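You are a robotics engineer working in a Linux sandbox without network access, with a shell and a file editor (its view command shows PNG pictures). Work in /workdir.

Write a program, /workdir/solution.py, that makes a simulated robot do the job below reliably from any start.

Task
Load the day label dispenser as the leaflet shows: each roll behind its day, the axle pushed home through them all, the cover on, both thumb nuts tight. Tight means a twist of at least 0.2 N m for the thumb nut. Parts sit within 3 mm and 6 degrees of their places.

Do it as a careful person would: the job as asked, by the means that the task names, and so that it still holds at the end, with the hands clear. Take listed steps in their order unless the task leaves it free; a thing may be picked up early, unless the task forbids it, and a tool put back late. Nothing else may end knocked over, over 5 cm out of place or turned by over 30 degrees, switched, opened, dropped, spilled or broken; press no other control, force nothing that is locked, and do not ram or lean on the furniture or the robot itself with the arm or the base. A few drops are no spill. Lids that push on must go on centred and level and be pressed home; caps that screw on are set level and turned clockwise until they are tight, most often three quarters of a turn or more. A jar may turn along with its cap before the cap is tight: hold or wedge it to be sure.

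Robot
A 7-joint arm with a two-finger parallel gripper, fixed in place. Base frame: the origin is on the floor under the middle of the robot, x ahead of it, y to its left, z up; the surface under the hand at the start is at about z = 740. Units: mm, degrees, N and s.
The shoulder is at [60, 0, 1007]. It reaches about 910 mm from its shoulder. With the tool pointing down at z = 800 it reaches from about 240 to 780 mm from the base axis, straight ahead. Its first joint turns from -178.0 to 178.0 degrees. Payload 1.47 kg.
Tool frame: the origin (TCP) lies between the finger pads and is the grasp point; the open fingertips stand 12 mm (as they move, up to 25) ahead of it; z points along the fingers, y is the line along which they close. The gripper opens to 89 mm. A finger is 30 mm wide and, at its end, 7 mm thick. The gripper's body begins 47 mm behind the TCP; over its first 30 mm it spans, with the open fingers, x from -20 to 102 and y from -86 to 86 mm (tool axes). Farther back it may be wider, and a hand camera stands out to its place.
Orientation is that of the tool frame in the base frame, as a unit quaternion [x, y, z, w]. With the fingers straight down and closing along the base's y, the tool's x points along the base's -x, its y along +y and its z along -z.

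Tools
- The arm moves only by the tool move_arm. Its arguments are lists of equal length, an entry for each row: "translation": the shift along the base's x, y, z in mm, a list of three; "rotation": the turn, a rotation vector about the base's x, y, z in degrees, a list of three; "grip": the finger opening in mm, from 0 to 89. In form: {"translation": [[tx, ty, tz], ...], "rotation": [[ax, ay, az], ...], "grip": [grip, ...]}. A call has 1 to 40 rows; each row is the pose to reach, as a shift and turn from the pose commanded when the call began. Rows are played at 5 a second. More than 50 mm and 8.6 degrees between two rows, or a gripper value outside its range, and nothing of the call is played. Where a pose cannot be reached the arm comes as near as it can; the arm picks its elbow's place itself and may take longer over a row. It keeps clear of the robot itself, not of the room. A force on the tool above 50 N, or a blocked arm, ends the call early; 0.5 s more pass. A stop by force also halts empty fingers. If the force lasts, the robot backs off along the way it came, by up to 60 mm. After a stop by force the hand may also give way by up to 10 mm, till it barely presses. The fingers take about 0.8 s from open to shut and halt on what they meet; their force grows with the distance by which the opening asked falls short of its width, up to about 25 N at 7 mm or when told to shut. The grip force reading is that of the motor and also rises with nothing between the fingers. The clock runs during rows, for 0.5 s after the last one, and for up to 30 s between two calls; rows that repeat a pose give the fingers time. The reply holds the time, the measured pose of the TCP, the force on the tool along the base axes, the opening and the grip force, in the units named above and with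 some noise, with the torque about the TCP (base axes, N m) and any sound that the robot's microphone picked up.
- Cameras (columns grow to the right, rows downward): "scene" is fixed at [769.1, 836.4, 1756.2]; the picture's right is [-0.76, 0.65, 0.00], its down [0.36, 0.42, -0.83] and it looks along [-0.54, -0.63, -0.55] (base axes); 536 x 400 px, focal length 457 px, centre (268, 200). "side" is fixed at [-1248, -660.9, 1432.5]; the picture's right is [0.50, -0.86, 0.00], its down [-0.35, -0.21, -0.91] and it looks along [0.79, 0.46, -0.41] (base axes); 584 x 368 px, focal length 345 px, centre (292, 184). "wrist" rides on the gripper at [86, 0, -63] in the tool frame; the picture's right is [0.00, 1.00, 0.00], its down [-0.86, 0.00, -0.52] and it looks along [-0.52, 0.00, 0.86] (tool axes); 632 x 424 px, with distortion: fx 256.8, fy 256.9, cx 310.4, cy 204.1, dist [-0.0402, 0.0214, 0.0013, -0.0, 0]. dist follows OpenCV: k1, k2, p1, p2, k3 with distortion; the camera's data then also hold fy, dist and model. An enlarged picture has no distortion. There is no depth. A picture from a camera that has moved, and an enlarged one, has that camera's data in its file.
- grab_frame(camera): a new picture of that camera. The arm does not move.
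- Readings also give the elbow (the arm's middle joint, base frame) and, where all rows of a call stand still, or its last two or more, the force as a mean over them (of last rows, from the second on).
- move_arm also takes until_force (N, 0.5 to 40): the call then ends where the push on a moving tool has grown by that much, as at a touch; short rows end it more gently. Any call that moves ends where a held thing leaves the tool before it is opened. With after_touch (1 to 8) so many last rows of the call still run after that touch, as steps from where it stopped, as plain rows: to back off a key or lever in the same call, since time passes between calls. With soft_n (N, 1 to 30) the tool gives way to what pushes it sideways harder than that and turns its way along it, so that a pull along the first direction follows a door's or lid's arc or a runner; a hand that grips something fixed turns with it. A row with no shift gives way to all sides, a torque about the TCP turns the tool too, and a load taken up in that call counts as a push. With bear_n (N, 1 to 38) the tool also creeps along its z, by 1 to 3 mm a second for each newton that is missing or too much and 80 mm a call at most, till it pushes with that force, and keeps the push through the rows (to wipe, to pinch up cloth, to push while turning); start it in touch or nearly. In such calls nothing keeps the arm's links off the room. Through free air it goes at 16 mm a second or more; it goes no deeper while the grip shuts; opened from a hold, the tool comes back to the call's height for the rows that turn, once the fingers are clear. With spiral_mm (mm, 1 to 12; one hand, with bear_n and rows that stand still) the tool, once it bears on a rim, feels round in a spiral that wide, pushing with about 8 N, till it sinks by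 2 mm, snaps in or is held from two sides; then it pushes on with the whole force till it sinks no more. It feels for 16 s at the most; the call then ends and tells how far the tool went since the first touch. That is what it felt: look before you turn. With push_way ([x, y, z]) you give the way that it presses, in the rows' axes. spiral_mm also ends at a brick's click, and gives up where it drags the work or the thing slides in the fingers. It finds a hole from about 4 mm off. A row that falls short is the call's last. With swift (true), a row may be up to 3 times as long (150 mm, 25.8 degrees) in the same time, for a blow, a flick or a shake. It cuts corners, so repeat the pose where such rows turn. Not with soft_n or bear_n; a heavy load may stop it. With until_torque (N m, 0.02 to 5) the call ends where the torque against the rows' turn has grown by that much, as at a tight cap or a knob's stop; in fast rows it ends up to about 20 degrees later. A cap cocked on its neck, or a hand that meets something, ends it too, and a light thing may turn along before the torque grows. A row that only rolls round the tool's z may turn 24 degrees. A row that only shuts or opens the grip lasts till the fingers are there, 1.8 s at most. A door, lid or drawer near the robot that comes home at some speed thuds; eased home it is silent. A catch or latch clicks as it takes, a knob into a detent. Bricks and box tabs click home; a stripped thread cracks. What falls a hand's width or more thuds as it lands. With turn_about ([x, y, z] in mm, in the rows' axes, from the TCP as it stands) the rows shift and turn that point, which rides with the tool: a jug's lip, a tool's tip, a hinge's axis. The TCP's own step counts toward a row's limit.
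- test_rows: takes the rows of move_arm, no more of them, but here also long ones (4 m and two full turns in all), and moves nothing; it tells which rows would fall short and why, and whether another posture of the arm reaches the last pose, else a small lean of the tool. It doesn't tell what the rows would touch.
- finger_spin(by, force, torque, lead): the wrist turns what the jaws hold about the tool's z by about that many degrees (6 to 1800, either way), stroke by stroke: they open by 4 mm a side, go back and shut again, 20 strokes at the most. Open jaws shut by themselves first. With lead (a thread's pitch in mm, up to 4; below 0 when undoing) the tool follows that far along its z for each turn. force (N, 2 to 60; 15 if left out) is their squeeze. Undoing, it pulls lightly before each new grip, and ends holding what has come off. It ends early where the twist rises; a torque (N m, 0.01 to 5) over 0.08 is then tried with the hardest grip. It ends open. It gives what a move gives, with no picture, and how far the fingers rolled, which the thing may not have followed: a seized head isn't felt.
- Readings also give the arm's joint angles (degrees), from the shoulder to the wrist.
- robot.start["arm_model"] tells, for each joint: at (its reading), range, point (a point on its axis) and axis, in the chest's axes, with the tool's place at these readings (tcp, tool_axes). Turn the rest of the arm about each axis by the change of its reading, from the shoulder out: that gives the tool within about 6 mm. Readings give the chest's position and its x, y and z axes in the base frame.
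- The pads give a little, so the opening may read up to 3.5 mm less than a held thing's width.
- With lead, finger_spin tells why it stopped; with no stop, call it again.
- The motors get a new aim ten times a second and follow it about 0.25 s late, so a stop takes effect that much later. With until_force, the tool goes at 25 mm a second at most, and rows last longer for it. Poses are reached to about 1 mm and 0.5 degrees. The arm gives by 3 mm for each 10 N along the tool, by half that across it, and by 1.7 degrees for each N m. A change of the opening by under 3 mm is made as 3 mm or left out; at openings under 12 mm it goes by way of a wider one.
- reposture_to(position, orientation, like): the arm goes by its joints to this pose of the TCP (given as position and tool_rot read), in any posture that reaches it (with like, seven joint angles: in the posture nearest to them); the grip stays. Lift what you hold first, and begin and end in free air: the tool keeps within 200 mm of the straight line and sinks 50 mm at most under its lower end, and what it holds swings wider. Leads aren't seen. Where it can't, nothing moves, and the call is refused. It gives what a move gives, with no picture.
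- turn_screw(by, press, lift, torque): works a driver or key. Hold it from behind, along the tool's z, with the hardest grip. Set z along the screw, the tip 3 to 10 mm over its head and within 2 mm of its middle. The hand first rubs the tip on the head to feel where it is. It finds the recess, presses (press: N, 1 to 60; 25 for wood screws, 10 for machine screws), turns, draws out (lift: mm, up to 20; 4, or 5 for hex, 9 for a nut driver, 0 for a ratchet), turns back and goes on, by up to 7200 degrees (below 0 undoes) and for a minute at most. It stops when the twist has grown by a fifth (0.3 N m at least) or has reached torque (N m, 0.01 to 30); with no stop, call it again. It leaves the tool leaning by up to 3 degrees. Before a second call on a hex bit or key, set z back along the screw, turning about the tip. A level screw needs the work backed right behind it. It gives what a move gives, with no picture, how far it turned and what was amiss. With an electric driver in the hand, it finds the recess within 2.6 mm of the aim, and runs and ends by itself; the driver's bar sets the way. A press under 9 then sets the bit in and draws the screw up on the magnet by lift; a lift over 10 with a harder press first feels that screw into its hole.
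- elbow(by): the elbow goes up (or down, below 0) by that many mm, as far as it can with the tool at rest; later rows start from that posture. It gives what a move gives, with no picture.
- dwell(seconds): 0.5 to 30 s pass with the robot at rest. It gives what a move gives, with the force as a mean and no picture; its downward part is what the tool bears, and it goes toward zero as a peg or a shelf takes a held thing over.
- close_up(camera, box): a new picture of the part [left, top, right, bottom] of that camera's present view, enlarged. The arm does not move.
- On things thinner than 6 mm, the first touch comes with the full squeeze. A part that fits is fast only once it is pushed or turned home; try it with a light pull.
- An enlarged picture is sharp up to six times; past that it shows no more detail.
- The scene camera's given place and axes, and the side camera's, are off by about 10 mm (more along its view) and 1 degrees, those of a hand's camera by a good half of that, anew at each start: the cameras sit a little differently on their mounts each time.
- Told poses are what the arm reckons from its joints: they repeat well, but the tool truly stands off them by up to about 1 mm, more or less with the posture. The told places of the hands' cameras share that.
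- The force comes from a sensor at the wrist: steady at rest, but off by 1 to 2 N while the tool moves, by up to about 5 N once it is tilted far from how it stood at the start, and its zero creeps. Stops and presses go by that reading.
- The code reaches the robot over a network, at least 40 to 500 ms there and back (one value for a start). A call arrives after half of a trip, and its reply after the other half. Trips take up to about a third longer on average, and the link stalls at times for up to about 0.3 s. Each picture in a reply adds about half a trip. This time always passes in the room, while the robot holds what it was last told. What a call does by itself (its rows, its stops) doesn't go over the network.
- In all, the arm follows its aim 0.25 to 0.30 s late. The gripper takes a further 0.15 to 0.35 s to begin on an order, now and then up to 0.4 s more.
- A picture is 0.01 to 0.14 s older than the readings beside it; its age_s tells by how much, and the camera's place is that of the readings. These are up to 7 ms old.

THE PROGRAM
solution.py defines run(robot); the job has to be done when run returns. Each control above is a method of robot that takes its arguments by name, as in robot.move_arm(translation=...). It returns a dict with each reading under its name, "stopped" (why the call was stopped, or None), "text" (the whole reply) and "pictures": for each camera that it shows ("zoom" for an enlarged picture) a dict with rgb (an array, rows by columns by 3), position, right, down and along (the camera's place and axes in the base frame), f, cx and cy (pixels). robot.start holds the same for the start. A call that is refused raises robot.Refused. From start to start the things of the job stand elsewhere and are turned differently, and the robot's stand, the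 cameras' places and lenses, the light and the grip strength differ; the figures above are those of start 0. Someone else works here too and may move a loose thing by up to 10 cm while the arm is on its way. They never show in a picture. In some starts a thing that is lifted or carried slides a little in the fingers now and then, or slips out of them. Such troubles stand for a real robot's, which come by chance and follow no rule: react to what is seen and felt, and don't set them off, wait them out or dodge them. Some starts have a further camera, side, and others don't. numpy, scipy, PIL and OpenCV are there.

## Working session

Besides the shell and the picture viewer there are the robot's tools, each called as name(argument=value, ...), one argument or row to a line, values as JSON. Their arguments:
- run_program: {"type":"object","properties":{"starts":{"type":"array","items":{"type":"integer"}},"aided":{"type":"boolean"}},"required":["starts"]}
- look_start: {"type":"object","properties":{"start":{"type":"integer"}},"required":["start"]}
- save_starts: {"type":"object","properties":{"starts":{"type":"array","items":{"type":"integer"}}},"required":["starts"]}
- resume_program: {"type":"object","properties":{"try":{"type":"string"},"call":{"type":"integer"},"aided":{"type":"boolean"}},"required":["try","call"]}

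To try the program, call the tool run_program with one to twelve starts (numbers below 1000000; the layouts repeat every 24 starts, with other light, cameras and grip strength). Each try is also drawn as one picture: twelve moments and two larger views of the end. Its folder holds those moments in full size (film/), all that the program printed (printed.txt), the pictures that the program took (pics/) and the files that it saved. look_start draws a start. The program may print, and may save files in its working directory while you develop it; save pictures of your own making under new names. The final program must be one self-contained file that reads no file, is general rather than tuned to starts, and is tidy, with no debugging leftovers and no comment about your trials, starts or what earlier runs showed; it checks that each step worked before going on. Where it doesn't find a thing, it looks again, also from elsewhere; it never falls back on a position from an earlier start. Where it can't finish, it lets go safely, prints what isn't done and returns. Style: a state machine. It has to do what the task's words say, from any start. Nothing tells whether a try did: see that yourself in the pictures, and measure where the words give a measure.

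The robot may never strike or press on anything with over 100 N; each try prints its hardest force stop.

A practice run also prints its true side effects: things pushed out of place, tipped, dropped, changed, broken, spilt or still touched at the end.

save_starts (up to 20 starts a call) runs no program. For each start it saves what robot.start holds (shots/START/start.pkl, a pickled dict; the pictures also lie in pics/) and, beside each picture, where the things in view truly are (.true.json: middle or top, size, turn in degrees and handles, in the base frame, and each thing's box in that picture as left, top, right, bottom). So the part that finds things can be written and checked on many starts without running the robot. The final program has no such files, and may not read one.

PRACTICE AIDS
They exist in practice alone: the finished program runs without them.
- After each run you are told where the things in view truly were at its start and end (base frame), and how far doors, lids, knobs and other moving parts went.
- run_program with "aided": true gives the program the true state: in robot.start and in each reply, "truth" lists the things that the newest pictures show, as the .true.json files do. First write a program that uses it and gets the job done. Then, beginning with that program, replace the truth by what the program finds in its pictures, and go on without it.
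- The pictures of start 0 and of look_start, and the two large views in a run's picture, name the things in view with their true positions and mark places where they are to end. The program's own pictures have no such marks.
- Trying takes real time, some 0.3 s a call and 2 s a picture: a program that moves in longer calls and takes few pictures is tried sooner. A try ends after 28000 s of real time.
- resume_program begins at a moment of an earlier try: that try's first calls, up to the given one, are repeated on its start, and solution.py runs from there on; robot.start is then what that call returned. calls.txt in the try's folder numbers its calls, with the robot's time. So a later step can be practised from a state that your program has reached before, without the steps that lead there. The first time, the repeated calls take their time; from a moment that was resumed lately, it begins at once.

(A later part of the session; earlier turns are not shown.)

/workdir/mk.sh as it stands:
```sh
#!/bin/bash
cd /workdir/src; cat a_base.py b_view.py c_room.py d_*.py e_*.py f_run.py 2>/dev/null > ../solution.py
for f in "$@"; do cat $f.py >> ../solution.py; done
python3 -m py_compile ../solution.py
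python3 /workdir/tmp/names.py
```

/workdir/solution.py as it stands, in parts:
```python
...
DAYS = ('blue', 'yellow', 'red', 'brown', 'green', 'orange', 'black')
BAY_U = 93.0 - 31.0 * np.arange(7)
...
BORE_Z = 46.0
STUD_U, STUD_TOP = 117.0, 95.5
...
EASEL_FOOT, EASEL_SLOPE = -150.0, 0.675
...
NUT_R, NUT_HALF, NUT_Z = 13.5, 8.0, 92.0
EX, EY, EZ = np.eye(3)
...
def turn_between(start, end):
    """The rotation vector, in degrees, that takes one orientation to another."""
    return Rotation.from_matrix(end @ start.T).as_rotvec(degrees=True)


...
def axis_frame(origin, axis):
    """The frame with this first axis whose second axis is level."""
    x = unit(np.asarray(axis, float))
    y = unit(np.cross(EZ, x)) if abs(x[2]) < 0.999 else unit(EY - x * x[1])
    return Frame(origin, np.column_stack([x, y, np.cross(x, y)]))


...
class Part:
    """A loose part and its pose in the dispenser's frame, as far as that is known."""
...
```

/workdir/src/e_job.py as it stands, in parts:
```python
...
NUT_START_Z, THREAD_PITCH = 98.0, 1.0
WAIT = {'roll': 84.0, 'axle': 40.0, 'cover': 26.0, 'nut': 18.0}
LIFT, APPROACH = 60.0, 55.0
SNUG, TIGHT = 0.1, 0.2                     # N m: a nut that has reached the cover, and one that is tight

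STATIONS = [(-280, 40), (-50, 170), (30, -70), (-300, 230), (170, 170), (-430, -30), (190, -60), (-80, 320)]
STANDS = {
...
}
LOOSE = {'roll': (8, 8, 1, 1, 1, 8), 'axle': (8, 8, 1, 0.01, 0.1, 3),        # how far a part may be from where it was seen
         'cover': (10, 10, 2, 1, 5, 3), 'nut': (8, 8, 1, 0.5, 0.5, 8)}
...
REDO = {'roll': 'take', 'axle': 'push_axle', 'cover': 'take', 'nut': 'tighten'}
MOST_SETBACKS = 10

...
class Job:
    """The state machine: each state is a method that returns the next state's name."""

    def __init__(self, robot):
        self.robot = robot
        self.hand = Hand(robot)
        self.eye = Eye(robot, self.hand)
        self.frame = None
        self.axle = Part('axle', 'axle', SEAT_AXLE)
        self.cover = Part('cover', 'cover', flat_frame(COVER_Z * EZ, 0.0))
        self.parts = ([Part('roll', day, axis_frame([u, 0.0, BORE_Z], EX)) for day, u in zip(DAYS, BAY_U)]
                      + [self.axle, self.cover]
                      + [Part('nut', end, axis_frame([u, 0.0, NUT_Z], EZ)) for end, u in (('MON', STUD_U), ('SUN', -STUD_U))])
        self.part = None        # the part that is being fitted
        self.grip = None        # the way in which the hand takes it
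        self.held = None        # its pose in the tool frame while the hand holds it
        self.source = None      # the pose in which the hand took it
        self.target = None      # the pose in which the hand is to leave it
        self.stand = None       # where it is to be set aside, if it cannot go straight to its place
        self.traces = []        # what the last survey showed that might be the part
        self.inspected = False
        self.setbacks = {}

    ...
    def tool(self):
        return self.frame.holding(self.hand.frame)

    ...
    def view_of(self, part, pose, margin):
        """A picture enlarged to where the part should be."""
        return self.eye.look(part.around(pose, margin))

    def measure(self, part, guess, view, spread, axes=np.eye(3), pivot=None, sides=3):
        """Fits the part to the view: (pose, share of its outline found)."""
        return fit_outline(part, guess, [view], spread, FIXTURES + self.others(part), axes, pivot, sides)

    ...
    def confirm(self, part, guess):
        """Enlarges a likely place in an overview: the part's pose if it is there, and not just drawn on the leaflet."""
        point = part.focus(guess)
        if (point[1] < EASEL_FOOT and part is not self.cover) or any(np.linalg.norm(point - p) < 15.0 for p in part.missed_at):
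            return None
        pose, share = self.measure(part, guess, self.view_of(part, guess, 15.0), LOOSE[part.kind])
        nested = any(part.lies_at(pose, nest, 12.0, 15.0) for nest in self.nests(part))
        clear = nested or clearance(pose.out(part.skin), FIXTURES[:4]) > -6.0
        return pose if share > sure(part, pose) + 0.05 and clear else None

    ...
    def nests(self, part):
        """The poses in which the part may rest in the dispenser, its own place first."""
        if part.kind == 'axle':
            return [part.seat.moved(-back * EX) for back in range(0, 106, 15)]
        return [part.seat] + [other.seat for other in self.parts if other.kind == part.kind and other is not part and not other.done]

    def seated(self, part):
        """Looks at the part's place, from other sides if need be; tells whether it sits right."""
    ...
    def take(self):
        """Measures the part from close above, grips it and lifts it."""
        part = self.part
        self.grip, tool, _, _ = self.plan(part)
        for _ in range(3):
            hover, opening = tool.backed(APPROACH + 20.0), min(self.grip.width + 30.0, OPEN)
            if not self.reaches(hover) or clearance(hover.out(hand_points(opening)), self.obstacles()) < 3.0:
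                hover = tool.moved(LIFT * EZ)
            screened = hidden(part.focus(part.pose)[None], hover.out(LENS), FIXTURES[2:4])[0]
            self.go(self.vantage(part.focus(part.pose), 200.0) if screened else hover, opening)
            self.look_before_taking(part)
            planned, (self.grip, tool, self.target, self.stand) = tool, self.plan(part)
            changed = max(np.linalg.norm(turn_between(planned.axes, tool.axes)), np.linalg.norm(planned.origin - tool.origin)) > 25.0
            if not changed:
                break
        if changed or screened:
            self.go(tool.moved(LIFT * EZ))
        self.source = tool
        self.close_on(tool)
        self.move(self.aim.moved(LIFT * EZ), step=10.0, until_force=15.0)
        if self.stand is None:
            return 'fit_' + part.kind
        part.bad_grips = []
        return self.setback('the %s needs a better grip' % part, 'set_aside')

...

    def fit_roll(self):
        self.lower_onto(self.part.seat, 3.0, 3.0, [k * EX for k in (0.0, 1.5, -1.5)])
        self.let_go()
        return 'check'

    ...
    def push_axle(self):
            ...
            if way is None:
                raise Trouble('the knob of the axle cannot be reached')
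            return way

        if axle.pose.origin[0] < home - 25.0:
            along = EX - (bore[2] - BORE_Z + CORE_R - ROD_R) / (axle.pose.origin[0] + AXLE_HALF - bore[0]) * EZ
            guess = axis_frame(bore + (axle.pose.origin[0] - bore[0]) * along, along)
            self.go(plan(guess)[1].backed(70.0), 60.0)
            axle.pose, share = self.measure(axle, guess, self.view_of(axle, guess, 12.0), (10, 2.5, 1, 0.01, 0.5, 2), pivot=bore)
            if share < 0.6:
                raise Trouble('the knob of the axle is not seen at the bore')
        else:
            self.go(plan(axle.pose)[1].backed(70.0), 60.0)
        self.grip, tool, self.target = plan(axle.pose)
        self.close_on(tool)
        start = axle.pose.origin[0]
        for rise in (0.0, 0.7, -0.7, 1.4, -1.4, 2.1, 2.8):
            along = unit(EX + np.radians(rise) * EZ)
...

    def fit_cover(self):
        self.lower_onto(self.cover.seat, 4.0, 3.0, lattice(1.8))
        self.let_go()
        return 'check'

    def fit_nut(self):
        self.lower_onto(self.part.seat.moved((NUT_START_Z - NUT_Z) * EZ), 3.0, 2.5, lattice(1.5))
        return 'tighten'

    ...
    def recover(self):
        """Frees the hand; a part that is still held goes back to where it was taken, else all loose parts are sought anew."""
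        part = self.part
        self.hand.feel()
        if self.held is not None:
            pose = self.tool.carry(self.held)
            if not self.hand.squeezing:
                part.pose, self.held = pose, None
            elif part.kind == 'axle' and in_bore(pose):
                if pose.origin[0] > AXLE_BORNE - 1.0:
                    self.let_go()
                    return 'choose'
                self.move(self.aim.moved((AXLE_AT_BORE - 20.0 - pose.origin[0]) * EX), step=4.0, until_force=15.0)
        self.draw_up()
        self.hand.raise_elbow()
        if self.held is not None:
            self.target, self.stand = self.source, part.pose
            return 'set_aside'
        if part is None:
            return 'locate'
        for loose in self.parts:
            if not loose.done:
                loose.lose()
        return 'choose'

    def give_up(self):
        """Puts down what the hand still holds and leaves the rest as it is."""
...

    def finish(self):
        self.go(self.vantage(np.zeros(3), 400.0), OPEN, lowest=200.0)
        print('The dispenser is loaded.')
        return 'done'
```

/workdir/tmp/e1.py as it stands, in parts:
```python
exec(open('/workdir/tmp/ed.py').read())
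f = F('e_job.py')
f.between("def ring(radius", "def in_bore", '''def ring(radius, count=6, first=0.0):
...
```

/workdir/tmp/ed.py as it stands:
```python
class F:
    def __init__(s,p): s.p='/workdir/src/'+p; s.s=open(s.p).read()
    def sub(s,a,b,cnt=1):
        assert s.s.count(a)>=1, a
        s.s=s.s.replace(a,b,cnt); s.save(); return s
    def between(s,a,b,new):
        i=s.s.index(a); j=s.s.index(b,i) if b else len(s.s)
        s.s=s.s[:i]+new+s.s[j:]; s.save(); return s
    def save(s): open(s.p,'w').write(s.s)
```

```bash
cd /workdir && python3 - <<'E'
exec(open('/workdir/tmp/ed.py').read())
F('e_job.py').between("LOOSE = {","MOST_SETBACKS","""# How far a part may be from where it was seen: mm along and degrees about u, v and z.
LOOSE = {'roll': (8, 8, 1, 1, 1, 8), 'axle': (8, 8, 1, 0.01, 0.1, 3),
         'cover': (10, 10, 2, 1, 5, 3), 'nut': (8, 8, 1, 0.5, 0.5, 8)}
# The score in an overview that earns a closer look, and the share of its outline that must then be found.
LIKELY = {'roll': 0.65, 'axle': 0.3, 'cover': 0.45, 'nut': 0.6}
SURE = {'roll': 0.65, 'axle': 0.75, 'cover': 0.8, 'nut': 0.7}
# For a part in its place: the distance and slant of the look, and how far it may be off.
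SEATED = {'roll': (200.0, 0.0, (5, 5, 1, 0.1, 2, 6)), 'axle': (190.0, 0.35, (10, 2.5, 1, 0.01, 0.1, 0.1)),
          'cover': (260.0, 0.0, (6, 6, 0.5, 1, 1, 2)), 'nut': (190.0, 0.6, (1, 1, 7, 0.1, 0.1, 0.1))}
# The state that mends a part which does not sit right.
REDO = {'roll': 'take', 'axle': 'push_axle', 'cover': 'take', 'nut': 'tighten'}
""")
F('e_job.py').sub("""STATIONS = [(""","""# Where the camera looks when it surveys the table, and where a part may be set aside to be gripped anew.
STATIONS = [(""")
F('e_job.py').sub("""WAIT = {'roll': 84.0, 'axle': 40.0, 'cover': 26.0, 'nut': 18.0}
""","""WAIT = {'roll': 84.0, 'axle': 40.0, 'cover': 26.0, 'nut': 18.0}        # how high over its place a part is lined up
""")
F('e_job.py').sub("""        self.parts = ([Part('roll', day, axis_frame([u, 0.0, BORE_Z], EX)) for day, u in zip(DAYS, BAY_U)]
                      + [self.axle, self.cover]
                      + [Part('nut', end, axis_frame([u, 0.0, NUT_Z], EZ)) for end, u in (('MON', STUD_U), ('SUN', -STUD_U))])
""","""        rolls = [Part('roll', day, axis_frame([u, 0.0, BORE_Z], EX)) for day, u in zip(DAYS, BAY_U)]
        nuts = [Part('nut', end, axis_frame([u, 0.0, NUT_Z], EZ)) for end, u in (('MON', STUD_U), ('SUN', -STUD_U))]
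        self.parts = rolls + [self.axle, self.cover] + nuts
""")
F('e_job.py').sub("""        if (point[1] < EASEL_FOOT and part is not self.cover) or any(np.linalg.norm(point - p) < 15.0 for p in part.missed_at):
""","""        on_leaflet = point[1] < EASEL_FOOT and part is not self.cover
        if on_leaflet or any(np.linalg.norm(point - p) < 15.0 for p in part.missed_at):
""")
F('e_job.py').sub("""        return [part.seat] + [other.seat for other in self.parts if other.kind == part.kind and other is not part and not other.done]
""","""        return [part.seat] + [other.seat for other in self.parts
                              if other.kind == part.kind and other is not part and not other.done]
""")
F('e_job.py').sub("""            changed = max(np.linalg.norm(turn_between(planned.axes, tool.axes)), np.linalg.norm(planned.origin - tool.origin)) > 25.0
""","""            changed = np.linalg.norm([turn_between(planned.axes, tool.axes), planned.origin - tool.origin], axis=1).max() > 25.0
""")
F('e_job.py').sub("""            changed = np.linalg.norm([turn_between(planned.axes, tool.axes), planned.origin - tool.origin], axis=1).max() > 25.0
""","""            change = turn_between(planned.axes, tool.axes), planned.origin - tool.origin
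            changed = np.linalg.norm(change, axis=1).max() > 25.0
""")
F('e_job.py').sub("""            axle.pose, share = self.measure(axle, guess, self.view_of(axle, guess, 12.0), (10, 2.5, 1, 0.01, 0.5, 2), pivot=bore)
""","""            view = self.view_of(axle, guess, 12.0)
            axle.pose, share = self.measure(axle, guess, view, (10, 2.5, 1, 0.01, 0.5, 2), pivot=bore)
""")
F('e_job.py').sub('''"""Frees the hand; a part that is still held goes back to where it was taken, else all loose parts are sought anew."""''',
 '''"""Frees the hand; a part that is still held goes back to where it was, else all loose parts are sought anew."""''')
F('e_job.py').sub('''    def fit_roll(self):
''','''    def fit_roll(self):
        """Lowers the roll into the bay behind its day."""
''')
F('e_job.py').sub('''    def fit_cover(self):
''','''    def fit_cover(self):
        """Lowers the cover over both studs."""
''')
F('e_job.py').sub('''    def fit_nut(self):
''','''    def fit_nut(self):
        """Sets the nut on the start of its thread."""
''')
F('e_job.py').sub('''    def finish(self):
''','''    def finish(self):
        """Takes the hand clear of the dispenser."""
''')
F('e_job.py').sub('''    """The state machine: each state is a method that returns the next state's name."""
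''','''    """The state machine: each state is a method that returns the next state's name.

    locate -> calibrate -> choose, which then leads through, for each part in turn,
        survey (-> search) -> take (-> set_aside, drag) -> fit_roll | fit_axle -> push_axle
        | fit_cover | fit_nut -> tighten, and check; then inspect -> finish.
    A Trouble in any state leads to recover, or after too many of them to give_up.
    """
''')
E
./mk.sh dev m && ./mk.sh; awk 'length>125{print FILENAME":"FNR": "length": "$0}' src/[a-e]_*.py src/f_run.py; tail -12 solution.py; md5sum solution.py; cp -r src src_bak8
```

```text
        self.go(self.vantage(np.zeros(3), 400.0), OPEN, lowest=200.0)
        print('The dispenser is loaded.')
        return 'done'


def run(robot):
    job, state = Job(robot), 'locate'
    while state != 'done':
        try:
            state = getattr(job, state)()
        except (Trouble, robot.Refused) as trouble:
            state = job.setback(trouble, 'recover') if state != 'give_up' else 'done'
f0fb47cc957c5a8236f383ed23cfb277  solution.py
```

```bash
cd /workdir && python3 - <<'E'
exec(open('/workdir/tmp/ed.py').read())
F('f_run.py').sub("except (Trouble, robot.Refused) as trouble:","except (Trouble, robot.Refused, ValueError, cv2.error) as trouble:")
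E
./mk.sh; tail -9 solution.py; grep -c "development only" solution.py; md5sum solution.py
```

```text
def run(robot):
    job, state = Job(robot), 'locate'
    while state != 'done':
        try:
            state = getattr(job, state)()
        except (Trouble, robot.Refused, ValueError, cv2.error) as trouble:
            state = job.setback(trouble, 'recover') if state != 'give_up' else 'done'
0
ed1d9d29cc002d550a695cd29994926a  solution.py
```

run_program(
  starts=[100,101,102,103,104,105,106,107,108,109,110,111],
)

```text
start 100: the program ran to its end; ended at 954 s after 356 calls; force stops 0; side effects: none; picture: runs/057_start100/film.png
truly, at the start (base frame, mm): blue label roll middle [570.0, -243.0, 770.0], turned 0.0 degrees; yellow label roll middle [656.0, -159.0, 770.0], turned 0.0 degrees; red label roll middle [570.0, -299.0, 770.0], turned 0.0 degrees; brown label roll middle [570.0, -131.0, 770.0], turned 0.0 degrees; green label roll middle [656.0, -271.0, 770.0], turned 0.0 degrees; orange label roll middle [570.0, -187.0, 770.0], turned 0.0 degrees; black label roll middle [656.0, -215.0, 770.0], turned 0.0 degrees; axle rod middle [504.0, 65.0, 757.0], turned -90.0 degrees; clear cover middle [700.0, 147.0, 755.0], turned -85.0 degrees; thumb nut middle [411.0, -29.0, 748.0], turned -139.0 degrees; thumb nut middle [452.0, -136.0, 748.0], turned 109.0 degrees
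truly, at the end (base frame, mm): blue label roll middle [603.0, 168.0, 786.0], turned 0.0 degrees; yellow label roll middle [603.0, 136.0, 786.0], turned 0.0 degrees; red label roll middle [603.0, 105.0, 786.0], turned 0.0 degrees; brown label roll middle [603.0, 75.0, 786.0], turned 0.0 degrees; green label roll middle [603.0, 44.0, 786.0], turned 0.0 degrees; orange label roll middle [603.0, 12.0, 786.0], turned 0.0 degrees; black label roll middle [603.0, -18.0, 786.0], turned 0.0 degrees; axle rod middle [606.0, 62.0, 785.0], turned -90.0 degrees; clear cover middle [605.0, 75.0, 821.0], turned -90.0 degrees; thumb nut middle [605.0, -42.0, 832.0], turned -172.0 degrees; thumb nut middle [605.0, 192.0, 832.0], turned 117.0 degrees; day label leaflet middle [876.0, -80.0, 873.0], turned -85.0 degrees
The dispenser is loaded.

start 101: the program ran to its end; ended at 1232 s after 495 calls; force stops 0; side effects: none; picture: runs/057_start101/film.png
truly, at the start (base frame, mm): blue label roll middle [161.0, -646.0, 770.0], turned -45.0 degrees; yellow label roll middle [281.0, -647.0, 770.0], turned -45.0 degrees; red label roll middle [121.0, -685.0, 770.0], turned -45.0 degrees; brown label roll middle [240.0, -567.0, 770.0], turned -45.0 degrees; green label roll middle [202.0, -726.0, 770.0], turned -45.0 degrees; orange label roll middle [200.0, -606.0, 770.0], turned -45.0 degrees; black label roll middle [241.0, -687.0, 770.0], turned -45.0 degrees; axle rod middle [300.0, -226.0, 748.0], turned -71.0 degrees; clear cover middle [551.0, -414.0, 752.0], turned -128.0 degrees; thumb nut middle [149.0, -499.0, 748.0], turned -159.0 degrees; thumb nut middle [78.0, -441.0, 748.0], turned -156.0 degrees
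truly, at the end (base frame, mm): blue label roll middle [477.0, -381.0, 786.0], turned -45.0 degrees; yellow label roll middle [452.0, -401.0, 786.0], turned -45.0 degrees; red label roll middle [431.0, -423.0, 786.0], turned -45.0 degrees; brown label roll middle [409.0, -444.0, 786.0], turned -45.0 degrees; green label roll middle [387.0, -467.0, 786.0], turned -45.0 degrees; orange label roll middle [365.0, -488.0, 786.0], turned -45.0 degrees; black label roll middle [344.0, -510.0, 786.0], turned -45.0 degrees; axle rod middle [401.0, -455.0, 785.0], turned -135.0 degrees; clear cover middle [411.0, -446.0, 821.0], turned -135.0 degrees; thumb nut middle [493.0, -363.0, 832.0], turned -144.0 degrees; thumb nut middle [327.0, -528.0, 832.0], turned -137.0 degrees; day label leaflet middle [583.0, -687.0, 873.0], turned -134.0 degrees
Setback: the arm was stopped on its way: stopped in row 5: the held thing left the tool; the commanded pose is now the measured one.
Setback: the fingers did not close on the MON nut.
Setback: the arm was stopped on its way: stopped in row 9: the held thing left the tool; the commanded pose is now the measured one.
Setback: the SUN nut is no longer where it was.
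The dispenser is loaded.

start 102: the program ran to its end; ended at 1124 s after 505 calls; force stops 0; side effects: none; picture: runs/057_start102/film.png
truly, at the start (base frame, mm): blue label roll middle [457.0, 179.0, 770.0], turned -90.0 degrees; yellow label roll middle [541.0, 93.0, 770.0], turned -90.0 degrees; red label roll middle [401.0, 179.0, 770.0], turned -90.0 degrees; brown label roll middle [569.0, 179.0, 770.0], turned -90.0 degrees; green label roll middle [429.0, 93.0, 770.0], turned -90.0 degrees; orange label roll middle [513.0, 179.0, 770.0], turned -90.0 degrees; black label roll middle [485.0, 93.0, 770.0], turned -90.0 degrees; axle rod middle [678.0, 315.0, 748.0], turned 173.0 degrees; clear cover middle [756.0, 41.0, 755.0], turned 179.0 degrees; thumb nut middle [511.0, 268.0, 748.0], turned -171.0 degrees; thumb nut middle [486.0, 362.0, 748.0], turned 174.0 degrees; day label leaflet middle [665.0, -143.0, 873.0], turned -177.0 degrees
truly, at the end (base frame, mm): blue label roll middle [869.0, 146.0, 786.0], turned -90.0 degrees; yellow label roll middle [837.0, 146.0, 786.0], turned -90.0 degrees; red label roll middle [807.0, 146.0, 786.0], turned -90.0 degrees; brown label roll middle [776.0, 146.0, 786.0], turned -90.0 degrees; green label roll middle [745.0, 146.0, 786.0], turned -90.0 degrees; orange label roll middle [714.0, 145.0, 786.0], turned -89.0 degrees; black label roll middle [683.0, 146.0, 786.0], turned -90.0 degrees; axle rod middle [762.0, 145.0, 785.0], turned 180.0 degrees; clear cover middle [775.0, 145.0, 821.0], turned 180.0 degrees; thumb nut middle [658.0, 145.0, 832.0], turned 144.0 degrees; thumb nut middle [892.0, 145.0, 832.0], turned 113.0 degrees; day label leaflet middle [665.0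, -143.0, 873.0], turned -177.0 degrees
The dispenser is loaded.

start 103: the program ran to its end; ended at 965 s after 358 calls; force stops 0; side effects: none; picture: runs/057_start103/film.png
truly, at the start (base frame, mm): blue label roll middle [570.0, -243.0, 770.0], turned 0.0 degrees; yellow label roll middle [656.0, -159.0, 770.0], turned 0.0 degrees; red label roll middle [570.0, -299.0, 770.0], turned 0.0 degrees; brown label roll middle [570.0, -131.0, 770.0], turned 0.0 degrees; green label roll middle [656.0, -271.0, 770.0], turned 0.0 degrees; orange label roll middle [570.0, -187.0, 770.0], turned 0.0 degrees; black label roll middle [656.0, -215.0, 770.0], turned 0.0 degrees; axle rod middle [429.0, 25.0, 748.0], turned 128.0 degrees; clear cover middle [707.0, 75.0, 755.0], turned -90.0 degrees; thumb nut middle [388.0, -124.0, 748.0], turned -84.0 degrees; thumb nut middle [499.0, -236.0, 748.0], turned -75.0 degrees
truly, at the end (base frame, mm): blue label roll middle [603.0, 168.0, 786.0], turned 0.0 degrees; yellow label roll middle [603.0, 136.0, 786.0], turned 0.0 degrees; red label roll middle [603.0, 105.0, 786.0], turned 0.0 degrees; brown label roll middle [603.0, 75.0, 786.0], turned 0.0 degrees; green label roll middle [603.0, 44.0, 786.0], turned 0.0 degrees; orange label roll middle [603.0, 13.0, 786.0], turned 0.0 degrees; black label roll middle [603.0, -17.0, 786.0], turned 0.0 degrees; axle rod middle [605.0, 62.0, 785.0], turned -90.0 degrees; clear cover middle [605.0, 75.0, 821.0], turned -90.0 degrees; thumb nut middle [605.0, 192.0, 832.0], turned -78.0 degrees; thumb nut middle [605.0, -42.0, 832.0], turned -83.0 degrees; day label leaflet middle [881.0, -53.0, 873.0], turned -85.0 degrees
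The dispenser is loaded.

start 104: the program ran to its end; ended at 978 s after 355 calls; force stops 0; side effects: none; picture: runs/057_start104/film.png
truly, at the start (base frame, mm): blue label roll middle [570.0, -243.0, 770.0], turned 0.0 degrees; yellow label roll middle [656.0, -159.0, 770.0], turned 0.0 degrees; red label roll middle [570.0, -299.0, 770.0], turned 0.0 degrees; brown label roll middle [570.0, -131.0, 770.0], turned 0.0 degrees; green label roll middle [656.0, -271.0, 770.0], turned 0.0 degrees; orange label roll middle [570.0, -187.0, 770.0], turned 0.0 degrees; black label roll middle [656.0, -215.0, 770.0], turned 0.0 degrees; axle rod middle [478.0, 30.0, 749.0], turned -117.0 degrees; clear cover middle [727.0, 74.0, 755.0], turned -91.0 degrees; thumb nut middle [477.0, -153.0, 748.0], turned -107.0 degrees; thumb nut middle [415.0, -253.0, 748.0], turned -109.0 degrees
truly, at the end (base frame, mm): blue label roll middle [603.0, 167.0, 786.0], turned 0.0 degrees; yellow label roll middle [603.0, 136.0, 786.0], turned 0.0 degrees; red label roll middle [603.0, 105.0, 786.0], turned 0.0 degrees; brown label roll middle [603.0, 75.0, 786.0], turned 0.0 degrees; green label roll middle [603.0, 43.0, 786.0], turned 0.0 degrees; orange label roll middle [603.0, 12.0, 786.0], turned 0.0 degrees; black label roll middle [603.0, -18.0, 786.0], turned 0.0 degrees; axle rod middle [605.0, 62.0, 785.0], turned -90.0 degrees; clear cover middle [605.0, 75.0, 821.0], turned -90.0 degrees; thumb nut middle [605.0, -42.0, 832.0], turned -123.0 degrees; thumb nut middle [605.0, 192.0, 832.0], turned -86.0 degrees; day label leaflet middle [893.0, -4.0, 873.0], turned -85.0 degrees
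The dispenser is loaded.

start 105: the program ran to its end; ended at 1090 s after 391 calls; force stops 0; side effects: none; picture: runs/057_start105/film.png
truly, at the start (base frame, mm): blue label roll middle [570.0, -343.0, 770.0], turned 0.0 degrees; yellow label roll middle [656.0, -259.0, 770.0], turned 0.0 degrees; red label roll middle [570.0, -399.0, 770.0], turned 0.0 degrees; brown label roll middle [570.0, -231.0, 770.0], turned 0.0 degrees; green label roll middle [656.0, -371.0, 770.0], turned 0.0 degrees; orange label roll middle [570.0, -287.0, 770.0], turned 0.0 degrees; black label roll middle [656.0, -315.0, 770.0], turned 0.0 degrees; axle rod middle [504.0, -35.0, 757.0], turned -90.0 degrees; clear cover middle [694.0, 14.0, 755.0], turned -89.0 degrees; thumb nut middle [463.0, -247.0, 748.0], turned -142.0 degrees; thumb nut middle [498.0, -331.0, 748.0], turned -118.0 degrees
truly, at the end (base frame, mm): blue label roll middle [603.0, 69.0, 786.0], turned 0.0 degrees; yellow label roll middle [603.0, 37.0, 786.0], turned 0.0 degrees; red label roll middle [603.0, 6.0, 786.0], turned 0.0 degrees; brown label roll middle [603.0, -25.0, 786.0], turned 0.0 degrees; green label roll middle [603.0, -56.0, 786.0], turned 0.0 degrees; orange label roll middle [603.0, -88.0, 786.0], turned 0.0 degrees; black label roll middle [603.0, -117.0, 786.0], turned 0.0 degrees; axle rod middle [605.0, -38.0, 785.0], turned -90.0 degrees; clear cover middle [605.0, -26.0, 821.0], turned -90.0 degrees; thumb nut middle [605.0, 92.0, 832.0], turned -132.0 degrees; thumb nut middle [605.0, -142.0, 832.0], turned -128.0 degrees; day label leaflet middle [869.0, -56.0, 873.0], turned -87.0 degrees
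The dispenser is loaded.

start 106: the program ran to its end; ended at 1126 s after 406 calls; force stops 0; side effects: none; picture: runs/057_start106/film.png
truly, at the start (base frame, mm): blue label roll middle [570.0, -343.0, 770.0], turned 0.0 degrees; yellow label roll middle [656.0, -259.0, 770.0], turned 0.0 degrees; red label roll middle [570.0, -399.0, 770.0], turned 0.0 degrees; brown label roll middle [570.0, -231.0, 770.0], turned 0.0 degrees; green label roll middle [656.0, -371.0, 770.0], turned 0.0 degrees; orange label roll middle [570.0, -287.0, 770.0], turned 0.0 degrees; black label roll middle [656.0, -315.0, 770.0], turned 0.0 degrees; axle rod middle [466.0, -81.0, 748.0], turned -59.0 degrees; clear cover middle [707.0, -25.0, 755.0], turned -90.0 degrees; thumb nut middle [496.0, -246.0, 748.0], turned -110.0 degrees; thumb nut middle [502.0, -316.0, 748.0], turned -64.0 degrees
truly, at the end (base frame, mm): blue label roll middle [604.0, 69.0, 786.0], turned 0.0 degrees; yellow label roll middle [603.0, 37.0, 786.0], turned 0.0 degrees; red label roll middle [604.0, 6.0, 786.0], turned 0.0 degrees; brown label roll middle [604.0, -24.0, 786.0], turned 0.0 degrees; green label roll middle [605.0, -56.0, 786.0], turned -180.0 degrees; orange label roll middle [603.0, -88.0, 786.0], turned 0.0 degrees; black label roll middle [606.0, -117.0, 786.0], turned 0.0 degrees; axle rod middle [605.0, -38.0, 785.0], turned -90.0 degrees; clear cover middle [606.0, -25.0, 821.0], turned -90.0 degrees; thumb nut middle [605.0, -142.0, 832.0], turned -125.0 degrees; thumb nut middle [605.0, 92.0, 832.0], turned -51.0 degrees; day label leaflet middle [874.0, -30.0, 873.0], turned -84.0 degrees
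Setback: the arm was stopped on its way: stopped in row 9: the held thing left the tool; the commanded pose is now the measured one.
The dispenser is loaded.

start 107: the program ran to its end; ended at 1260 s after 473 calls; force stops 0; side effects: none; picture: runs/057_start107/film.png
truly, at the start (base frame, mm): blue label roll middle [570.0, -343.0, 770.0], turned 0.0 degrees; yellow label roll middle [656.0, -259.0, 770.0], turned 0.0 degrees; red label roll middle [570.0, -399.0, 770.0], turned 0.0 degrees; brown label roll middle [570.0, -231.0, 770.0], turned 0.0 degrees; green label roll middle [656.0, -371.0, 770.0], turned 0.0 degrees; orange label roll middle [570.0, -287.0, 770.0], turned 0.0 degrees; black label roll middle [656.0, -315.0, 770.0], turned 0.0 degrees; axle rod middle [378.0, -207.0, 748.0], turned 72.0 degrees; clear cover middle [695.0, 30.0, 755.0], turned -90.0 degrees; thumb nut middle [478.0, -204.0, 748.0], turned -86.0 degrees; thumb nut middle [466.0, -347.0, 748.0], turned -118.0 degrees; bearing ring middle [550.0, 340.0, 745.0], turned -90.0 degrees
truly, at the end (base frame, mm): blue label roll middle [607.0, 68.0, 786.0], turned 0.0 degrees; yellow label roll middle [607.0, 36.0, 786.0], turned 0.0 degrees; red label roll middle [603.0, 5.0, 786.0], turned 0.0 degrees; brown label roll middle [603.0, -25.0, 786.0], turned 0.0 degrees; green label roll middle [603.0, -56.0, 786.0], turned 0.0 degrees; orange label roll middle [606.0, -86.0, 786.0], turned 0.0 degrees; black label roll middle [603.0, -118.0, 786.0], turned 0.0 degrees; axle rod middle [606.0, -38.0, 785.0], turned -90.0 degrees; clear cover middle [606.0, -26.0, 821.0], turned -90.0 degrees; thumb nut middle [605.0, 92.0, 832.0], turned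 -97.0 degrees; thumb nut middle [605.0, -142.0, 832.0], turned -123.0 degrees; day label leaflet middle [880.0, -3.0, 873.0], turned -88.0 degrees
Setback: the axle has left the fingers.
Setback: the axle did not find the bore.
The dispenser is loaded.

start 108: the program ran to its end; ended at 973 s after 357 calls; force stops 0; side effects: none; picture: runs/057_start108/film.png
truly, at the start (base frame, mm): blue label roll middle [570.0, -243.0, 770.0], turned 0.0 degrees; yellow label roll middle [656.0, -159.0, 770.0], turned 0.0 degrees; red label roll middle [570.0, -299.0, 770.0], turned 0.0 degrees; brown label roll middle [570.0, -131.0, 770.0], turned 0.0 degrees; green label roll middle [656.0, -271.0, 770.0], turned 0.0 degrees; orange label roll middle [570.0, -187.0, 770.0], turned 0.0 degrees; black label roll middle [656.0, -215.0, 770.0], turned 0.0 degrees; axle rod middle [425.0, -100.0, 748.0], turned -104.0 degrees; clear cover middle [718.0, 42.0, 755.0], turned -92.0 degrees; thumb nut middle [506.0, -152.0, 748.0], turned -98.0 degrees; thumb nut middle [504.0, -216.0, 748.0], turned -87.0 degrees
truly, at the end (base frame, mm): blue label roll middle [603.0, 168.0, 786.0], turned 0.0 degrees; yellow label roll middle [603.0, 136.0, 786.0], turned 0.0 degrees; red label roll middle [603.0, 106.0, 786.0], turned 0.0 degrees; brown label roll middle [603.0, 75.0, 786.0], turned 0.0 degrees; green label roll middle [603.0, 44.0, 786.0], turned 0.0 degrees; orange label roll middle [603.0, 12.0, 786.0], turned 0.0 degrees; black label roll middle [603.0, -19.0, 786.0], turned 0.0 degrees; axle rod middle [605.0, 62.0, 785.0], turned -90.0 degrees; clear cover middle [605.0, 75.0, 821.0], turned -90.0 degrees; thumb nut middle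 [605.0, 192.0, 832.0], turned -91.0 degrees; thumb nut middle [605.0, -42.0, 832.0], turned -101.0 degrees; day label leaflet middle [895.0, 63.0, 873.0], turned -86.0 degrees
The dispenser is loaded.

start 109: the program ran to its end; ended at 1029 s after 457 calls; force stops 0; side effects: none; picture: runs/057_start109/film.png
truly, at the start (base frame, mm): blue label roll middle [457.0, 129.0, 770.0], turned -90.0 degrees; yellow label roll middle [541.0, 43.0, 770.0], turned -90.0 degrees; red label roll middle [401.0, 129.0, 770.0], turned -90.0 degrees; brown label roll middle [569.0, 129.0, 770.0], turned -90.0 degrees; green label roll middle [429.0, 43.0, 770.0], turned -90.0 degrees; orange label roll middle [513.0, 129.0, 770.0], turned -90.0 degrees; black label roll middle [485.0, 43.0, 770.0], turned -90.0 degrees; axle rod middle [695.0, 288.0, 748.0], turned -130.0 degrees; clear cover middle [777.0, 9.0, 755.0], turned 177.0 degrees; thumb nut middle [569.0, 205.0, 748.0], turned 146.0 degrees; thumb nut middle [505.0, 269.0, 748.0], turned -157.0 degrees
truly, at the end (base frame, mm): blue label roll middle [868.0, 96.0, 786.0], turned -90.0 degrees; yellow label roll middle [837.0, 96.0, 786.0], turned -90.0 degrees; red label roll middle [806.0, 96.0, 786.0], turned -90.0 degrees; brown label roll middle [775.0, 96.0, 786.0], turned -90.0 degrees; green label roll middle [745.0, 96.0, 786.0], turned -90.0 degrees; orange label roll middle [713.0, 96.0, 786.0], turned -90.0 degrees; black label roll middle [683.0, 96.0, 786.0], turned -90.0 degrees; axle rod middle [762.0, 95.0, 785.0], turned 179.0 degrees; clear cover middle [775.0, 94.0, 821.0], turned -180.0 degrees; thumb nut middle [658.0, 95.0, 832.0], turned 102.0 degrees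; thumb nut middle [892.0, 95.0, 832.0], turned 144.0 degrees; day label leaflet middle [650.0, -181.0, 873.0], turned -174.0 degrees
The dispenser is loaded.

start 110: the program ran to its end; ended at 1041 s after 478 calls; force stops 0; side effects: none; picture: runs/057_start110/film.png
truly, at the start (base frame, mm): blue label roll middle [457.0, 179.0, 770.0], turned -90.0 degrees; yellow label roll middle [541.0, 93.0, 770.0], turned -90.0 degrees; red label roll middle [401.0, 179.0, 770.0], turned -90.0 degrees; brown label roll middle [569.0, 179.0, 770.0], turned -90.0 degrees; green label roll middle [429.0, 93.0, 770.0], turned -90.0 degrees; orange label roll middle [513.0, 179.0, 770.0], turned -90.0 degrees; black label roll middle [485.0, 93.0, 770.0], turned -90.0 degrees; axle rod middle [843.0, 323.0, 748.0], turned -19.0 degrees; clear cover middle [719.0, 9.0, 753.0], turned 177.0 degrees; thumb nut middle [544.0, 255.0, 748.0], turned -178.0 degrees; thumb nut middle [492.0, 287.0, 748.0], turned 168.0 degrees
truly, at the end (base frame, mm): blue label roll middle [868.0, 143.0, 786.0], turned 90.0 degrees; yellow label roll middle [837.0, 146.0, 786.0], turned -90.0 degrees; red label roll middle [806.0, 146.0, 786.0], turned -90.0 degrees; brown label roll middle [775.0, 146.0, 786.0], turned -90.0 degrees; green label roll middle [744.0, 146.0, 786.0], turned -90.0 degrees; orange label roll middle [713.0, 146.0, 786.0], turned -90.0 degrees; black label roll middle [683.0, 146.0, 786.0], turned -90.0 degrees; axle rod middle [762.0, 145.0, 785.0], turned 180.0 degrees; clear cover middle [774.0, 145.0, 821.0], turned -180.0 degrees; thumb nut middle [658.0, 145.0, 832.0], turned 134.0 degrees; thumb nut middle [892.0, 145.0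, 835.0], turned -51.0 degrees; day label leaflet middle [610.0, -149.0, 873.0], turned 179.0 degrees
Setback: the axle needs a better grip.
Setback: the MON nut does not sit right.
The dispenser is loaded.

start 111: the program ran to its end; ended at 1239 s after 485 calls; force stops 0; side effects: none; picture: runs/057_start111/film.png
truly, at the start (base frame, mm): blue label roll middle [457.0, 129.0, 770.0], turned -90.0 degrees; yellow label roll middle [541.0, 43.0, 770.0], turned -90.0 degrees; red label roll middle [401.0, 129.0, 770.0], turned -90.0 degrees; brown label roll middle [569.0, 129.0, 770.0], turned -90.0 degrees; green label roll middle [429.0, 43.0, 770.0], turned -90.0 degrees; orange label roll middle [513.0, 129.0, 770.0], turned -90.0 degrees; black label roll middle [485.0, 43.0, 770.0], turned -90.0 degrees; axle rod middle [650.0, 266.0, 748.0], turned -100.0 degrees; clear cover middle [741.0, 11.0, 755.0], turned 178.0 degrees; thumb nut middle [583.0, 266.0, 748.0], turned -179.0 degrees; thumb nut middle [474.0, 209.0, 748.0], turned -28.0 degrees
truly, at the end (base frame, mm): blue label roll middle [868.0, 96.0, 786.0], turned -90.0 degrees; yellow label roll middle [837.0, 96.0, 786.0], turned -90.0 degrees; red label roll middle [805.0, 96.0, 786.0], turned -90.0 degrees; brown label roll middle [775.0, 96.0, 786.0], turned -90.0 degrees; green label roll middle [743.0, 96.0, 786.0], turned -90.0 degrees; orange label roll middle [712.0, 96.0, 786.0], turned -90.0 degrees; black label roll middle [682.0, 96.0, 786.0], turned -90.0 degrees; axle rod middle [762.0, 95.0, 785.0], turned 180.0 degrees; clear cover middle [775.0, 95.0, 821.0], turned -180.0 degrees; thumb nut middle [658.0, 95.0, 832.0], turned 133.0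 degrees; thumb nut middle [892.0, 95.0, 832.0], turned -109.0 degrees; day label leaflet middle [748.0, -196.0, 873.0], turned -175.0 degrees
Setback: the fingers did not close on the MON nut.
The dispenser is loaded.
```

```bash
cd /workdir; ls runs/057_start110 runs/057_start110/pics | head -40; ls runs/057_start110/pics | tail -20; wc -l runs/057_start110/calls.txt; sed -n 225,480p runs/057_start110/calls.txt | cut -c1-200
```

```text
runs/057_start110:
calls.txt
film
film.png
pics
printed.txt
solution.py

runs/057_start110/pics:
000_scene.json
000_scene.png
000_side.json
000_side.png
000_wrist.json
000_wrist.png
001_zoom.json
001_zoom.png
005_zoom.json
005_zoom.png
006_zoom.json
006_zoom.png
008_zoom.json
008_zoom.png
011_zoom.json
011_zoom.png
014_zoom.json
014_zoom.png
017_zoom.json
017_zoom.png
019_zoom.json
019_zoom.png
022_zoom.json
022_zoom.png
024_zoom.json
024_zoom.png
027_zoom.json
027_zoom.png
029_zoom.json
029_zoom.png
030_zoom.json
425_zoom.json
425_zoom.png
430_zoom.json
430_zoom.png
436_zoom.json
436_zoom.png
442_zoom.json
442_zoom.png
447_zoom.json
447_zoom.png
454_zoom.json
454_zoom.png
526_zoom.json
526_zoom.png
528_zoom.json
528_zoom.png
530_zoom.json
530_zoom.png
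532_zoom.json
532_zoom.png
478 runs/057_start110/calls.txt
225 500.3 s move_arm
226 502.2 s move_arm
227 505.3 s move_arm
228 510.4 s move_arm
229 511.5 s move_arm
230 511.6 s close_up
231 512.8 s move_arm
232 514.7 s move_arm
233 516.4 s move_arm
234 518.3 s move_arm
235 519.8 s move_arm
236 523.5 s move_arm
237 525.6 s move_arm
238 527.7 s move_arm
239 530.7 s move_arm
240 532.6 s move_arm
241 535.5 s move_arm
242 537.4 s move_arm
243 538.6 s move_arm
244 539.9 s move_arm
245 541.2 s move_arm
246 542.5 s move_arm
247 543.8 s move_arm
248 545.1 s move_arm
249 546.4 s move_arm
250 548.2 s move_arm
251 551.1 s move_arm
252 553.0 s move_arm
253 554.3 s move_arm
254 555.6 s move_arm
255 556.9 s move_arm
256 558.1 s move_arm
257 559.4 s move_arm
258 560.7 s move_arm
259 562.0 s move_arm
260 564.1 s move_arm
261 567.0 s move_arm
262 569.1 s move_arm
263 570.4 s move_arm
264 571.6 s move_arm
265 572.9 s move_arm
266 574.2 s move_arm
267 575.5 s move_arm
268 576.8 s move_arm
269 578.1 s move_arm
270 580.2 s move_arm
271 583.1 s move_arm
272 585.1 s move_arm
273 586.4 s move_arm
274 587.7 s move_arm
275 589.0 s move_arm
276 590.3 s move_arm
277 591.6 s move_arm
278 592.9 s move_arm
279 594.2 s move_arm
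280 596.0 s move_arm
281 598.9 s move_arm
282 600.8 s move_arm
283 602.2 s move_arm
284 603.5 s move_arm
285 604.8 s move_arm
286 606.0 s move_arm
287 607.3 s move_arm
288 608.6 s move_arm
289 609.9 s move_arm
290 612.2 s move_arm
291 615.1 s move_arm
292 618.2 s move_arm
293 620.9 s move_arm
294 621.0 s close_up
295 623.5 s move_arm
296 623.7 s close_up
297 631.5 s move_arm
298 631.7 s close_up
299 638.4 s move_arm
300 640.5 s move_arm
301 642.6 s move_arm
302 645.5 s move_arm
303 647.4 s move_arm
304 650.3 s move_arm
305 652.1 s move_arm
306 653.4 s move_arm
307 654.7 s move_arm
308 656.0 s move_arm
309 657.4 s move_arm
310 658.7 s move_arm
311 660.0 s move_arm
312 661.2 s move_arm
313 663.1 s move_arm
314 666.0 s move_arm
315 668.1 s move_arm
316 669.4 s move_arm
317 670.7 s move_arm
318 672.0 s move_arm
319 673.2 s move_arm
320 674.5 s move_arm
321 675.8 s move_arm
322 677.1 s move_arm
323 679.2 s move_arm
324 682.1 s move_arm
325 684.0 s move_arm
326 685.2 s move_arm
327 686.5 s move_arm
328 687.8 s move_arm
329 689.1 s move_arm
330 690.4 s move_arm
331 691.7 s move_arm
332 693.0 s move_arm
333 694.8 s move_arm
334 697.7 s move_arm
335 699.8 s move_arm
336 701.1 s move_arm
337 702.4 s move_arm
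338 703.7 s move_arm
339 705.0 s move_arm
340 706.2 s move_arm
341 707.5 s move_arm
342 708.8 s move_arm
343 710.7 s move_arm
344 713.6 s move_arm
345 715.7 s move_arm
346 717.0 s move_arm
347 718.2 s move_arm
348 719.5 s move_arm
349 720.8 s move_arm
350 722.1 s move_arm
351 723.4 s move_arm
352 724.7 s move_arm
353 726.6 s move_arm
354 729.5 s move_arm
355 731.3 s move_arm
356 732.6 s move_arm
357 733.9 s move_arm
358 735.2 s move_arm
359 736.5 s move_arm
360 737.8 s move_arm
361 739.1 s move_arm
362 740.3 s move_arm
363 742.2 s move_arm
364 745.1 s move_arm
365 748.2 s move_arm
366 751.0 s move_arm
367 751.1 s close_up
368 755.5 s move_arm
369 755.6 s close_up
370 757.3 s move_arm
371 760.8 s move_arm
372 762.9 s move_arm
373 766.0 s move_arm
374 768.7 s move_arm
375 768.8 s close_up
376 770.0 s move_arm
377 771.9 s move_arm
378 773.4 s move_arm
379 774.7 s move_arm
380 774.8 s close_up
381 776.0 s move_arm
382 778.1 s move_arm
383 779.0 s move_arm
384 780.6 s move_arm
385 781.9 s move_arm
386 782.0 s close_up
387 783.2 s move_arm
388 785.4 s move_arm
389 786.5 s move_arm
390 788.0 s move_arm
391 789.2 s move_arm
392 789.4 s close_up
393 790.6 s move_arm
394 792.5 s move_arm
395 793.7 s move_arm
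396 795.0 s move_arm
397 795.1 s close_up
398 796.3 s move_arm
399 798.4 s move_arm
400 799.3 s move_arm
401 800.7 s move_arm
402 802.0 s move_arm
403 802.1 s close_up
404 803.4 s move_arm
405 805.2 s move_arm
406 807.4 s move_arm
407 809.3 s move_arm
408 810.8 s move_arm
409 816.4 s move_arm
410 818.5 s move_arm
411 820.5 s move_arm
412 827.3 s move_arm
413 829.8 s move_arm
414 836.9 s move_arm
415 838.9 s move_arm
416 845.7 s move_arm
417 847.6 s move_arm
418 854.7 s move_arm
419 856.6 s move_arm
420 863.4 s move_arm
421 865.2 s move_arm
422 872.3 s move_arm
423 874.2 s move_arm
424 880.9 s move_arm
425 883.0 s move_arm
426 890.1 s move_arm
427 892.2 s move_arm
428 898.9 s move_arm
429 901.2 s move_arm
430 908.2 s move_arm
431 910.1 s move_arm
432 917.2 s move_arm
433 919.5 s move_arm
434 926.6 s move_arm
435 928.7 s move_arm
436 935.4 s move_arm
437 938.1 s move_arm
438 945.2 s move_arm
439 947.3 s move_arm
440 954.4 s move_arm
441 956.7 s move_arm
442 963.8 s move_arm
443 965.6 s move_arm
444 972.3 s move_arm
445 974.6 s move_arm
446 981.7 s move_arm
447 983.8 s move_arm
448 985.4 s move_arm
449 987.3 s move_arm
450 989.0 s move_arm
451 990.9 s move_arm
452 992.1 s move_arm
453 993.4 s move_arm
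454 994.7 s move_arm
455 996.0 s move_arm
456 997.5 s move_arm
457 998.8 s move_arm
458 1000.1 s move_arm
459 1001.4 s move_arm
460 1002.8 s move_arm
461 1004.0 s move_arm
462 1005.3 s move_arm
463 1006.6 s move_arm
464 1007.9 s move_arm
465 1009.2 s move_arm
466 1011.0 s move_arm
467 1015.7 s move_arm
468 1019.0 s move_arm
469 1021.3 s move_arm
470 1022.4 s move_arm
471 1022.5 s close_up
472 1025.2 s move_arm
473 1025.4 s close_up
474 1030.9 s move_arm
475 1031.0 s close_up
476 1035.7 s move_arm
477 1035.8 s close_up
478 1041.1 s move_arm
```

View /workdir/runs/057_start110/film.png

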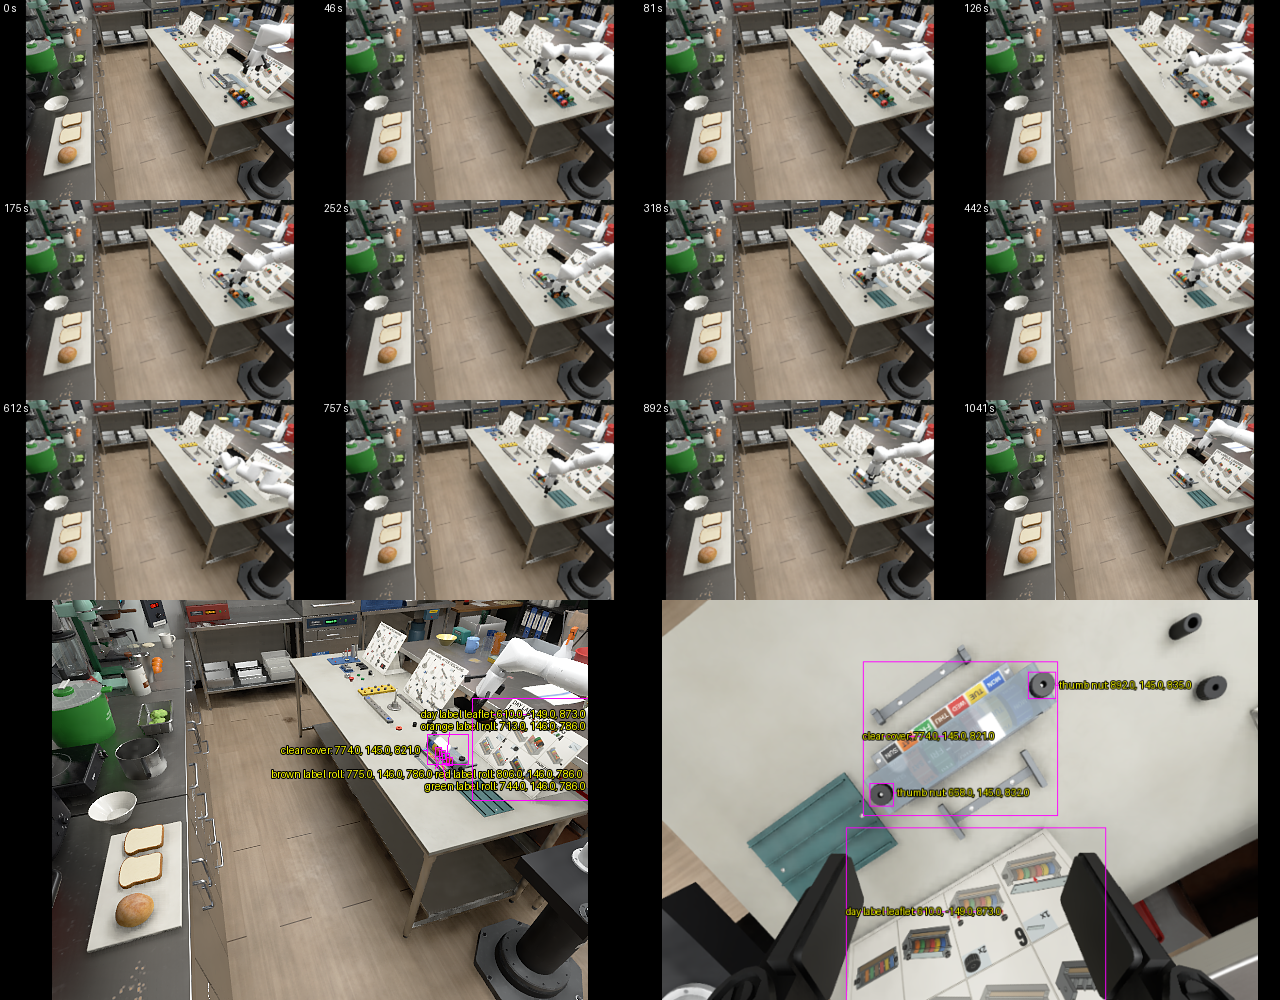

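```bash
cd /workdir && ./mk.sh dev m
```

```text
(no output)
```

run_program(
  starts=[110],
  aided=true,
)

```text
start 110: the program ran to its end; ended at 1387 s after 694 calls; force stops 0; side effects: none; picture: runs/058_start110/film.png
truly, at the start (base frame, mm): blue label roll middle [457.0, 179.0, 770.0], turned -90.0 degrees; yellow label roll middle [541.0, 93.0, 770.0], turned -90.0 degrees; red label roll middle [401.0, 179.0, 770.0], turned -90.0 degrees; brown label roll middle [569.0, 179.0, 770.0], turned -90.0 degrees; green label roll middle [429.0, 93.0, 770.0], turned -90.0 degrees; orange label roll middle [513.0, 179.0, 770.0], turned -90.0 degrees; black label roll middle [485.0, 93.0, 770.0], turned -90.0 degrees; axle rod middle [843.0, 323.0, 748.0], turned -19.0 degrees; clear cover middle [719.0, 9.0, 753.0], turned 177.0 degrees; thumb nut middle [544.0, 255.0, 748.0], turned -178.0 degrees; thumb nut middle [492.0, 287.0, 748.0], turned 168.0 degrees
truly, at the end (base frame, mm): blue label roll middle [870.0, 145.0, 786.0], turned 90.0 degrees; yellow label roll middle [839.0, 146.0, 786.0], turned -90.0 degrees; red label roll middle [808.0, 146.0, 786.0], turned -90.0 degrees; brown label roll middle [776.0, 146.0, 786.0], turned -90.0 degrees; green label roll middle [744.0, 146.0, 786.0], turned -90.0 degrees; orange label roll middle [713.0, 146.0, 786.0], turned -90.0 degrees; black label roll middle [683.0, 146.0, 786.0], turned -90.0 degrees; axle rod middle [762.0, 145.0, 785.0], turned 180.0 degrees; clear cover middle [776.0, 145.0, 821.0], turned 180.0 degrees; thumb nut middle [658.0, 145.0, 832.0], turned 135.0 degrees; thumb nut middle [892.0, 145.0, 835.0], turned 30.0 degrees; day label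 leaflet middle [610.0, -149.0, 873.0], turned 179.0 degrees
T174 take the axle has left the fingers
T217 set_aside the axle has left the fingers
T303 fit_axle the axle did not find the bore
end done calls 691 t 1384.7 []
```

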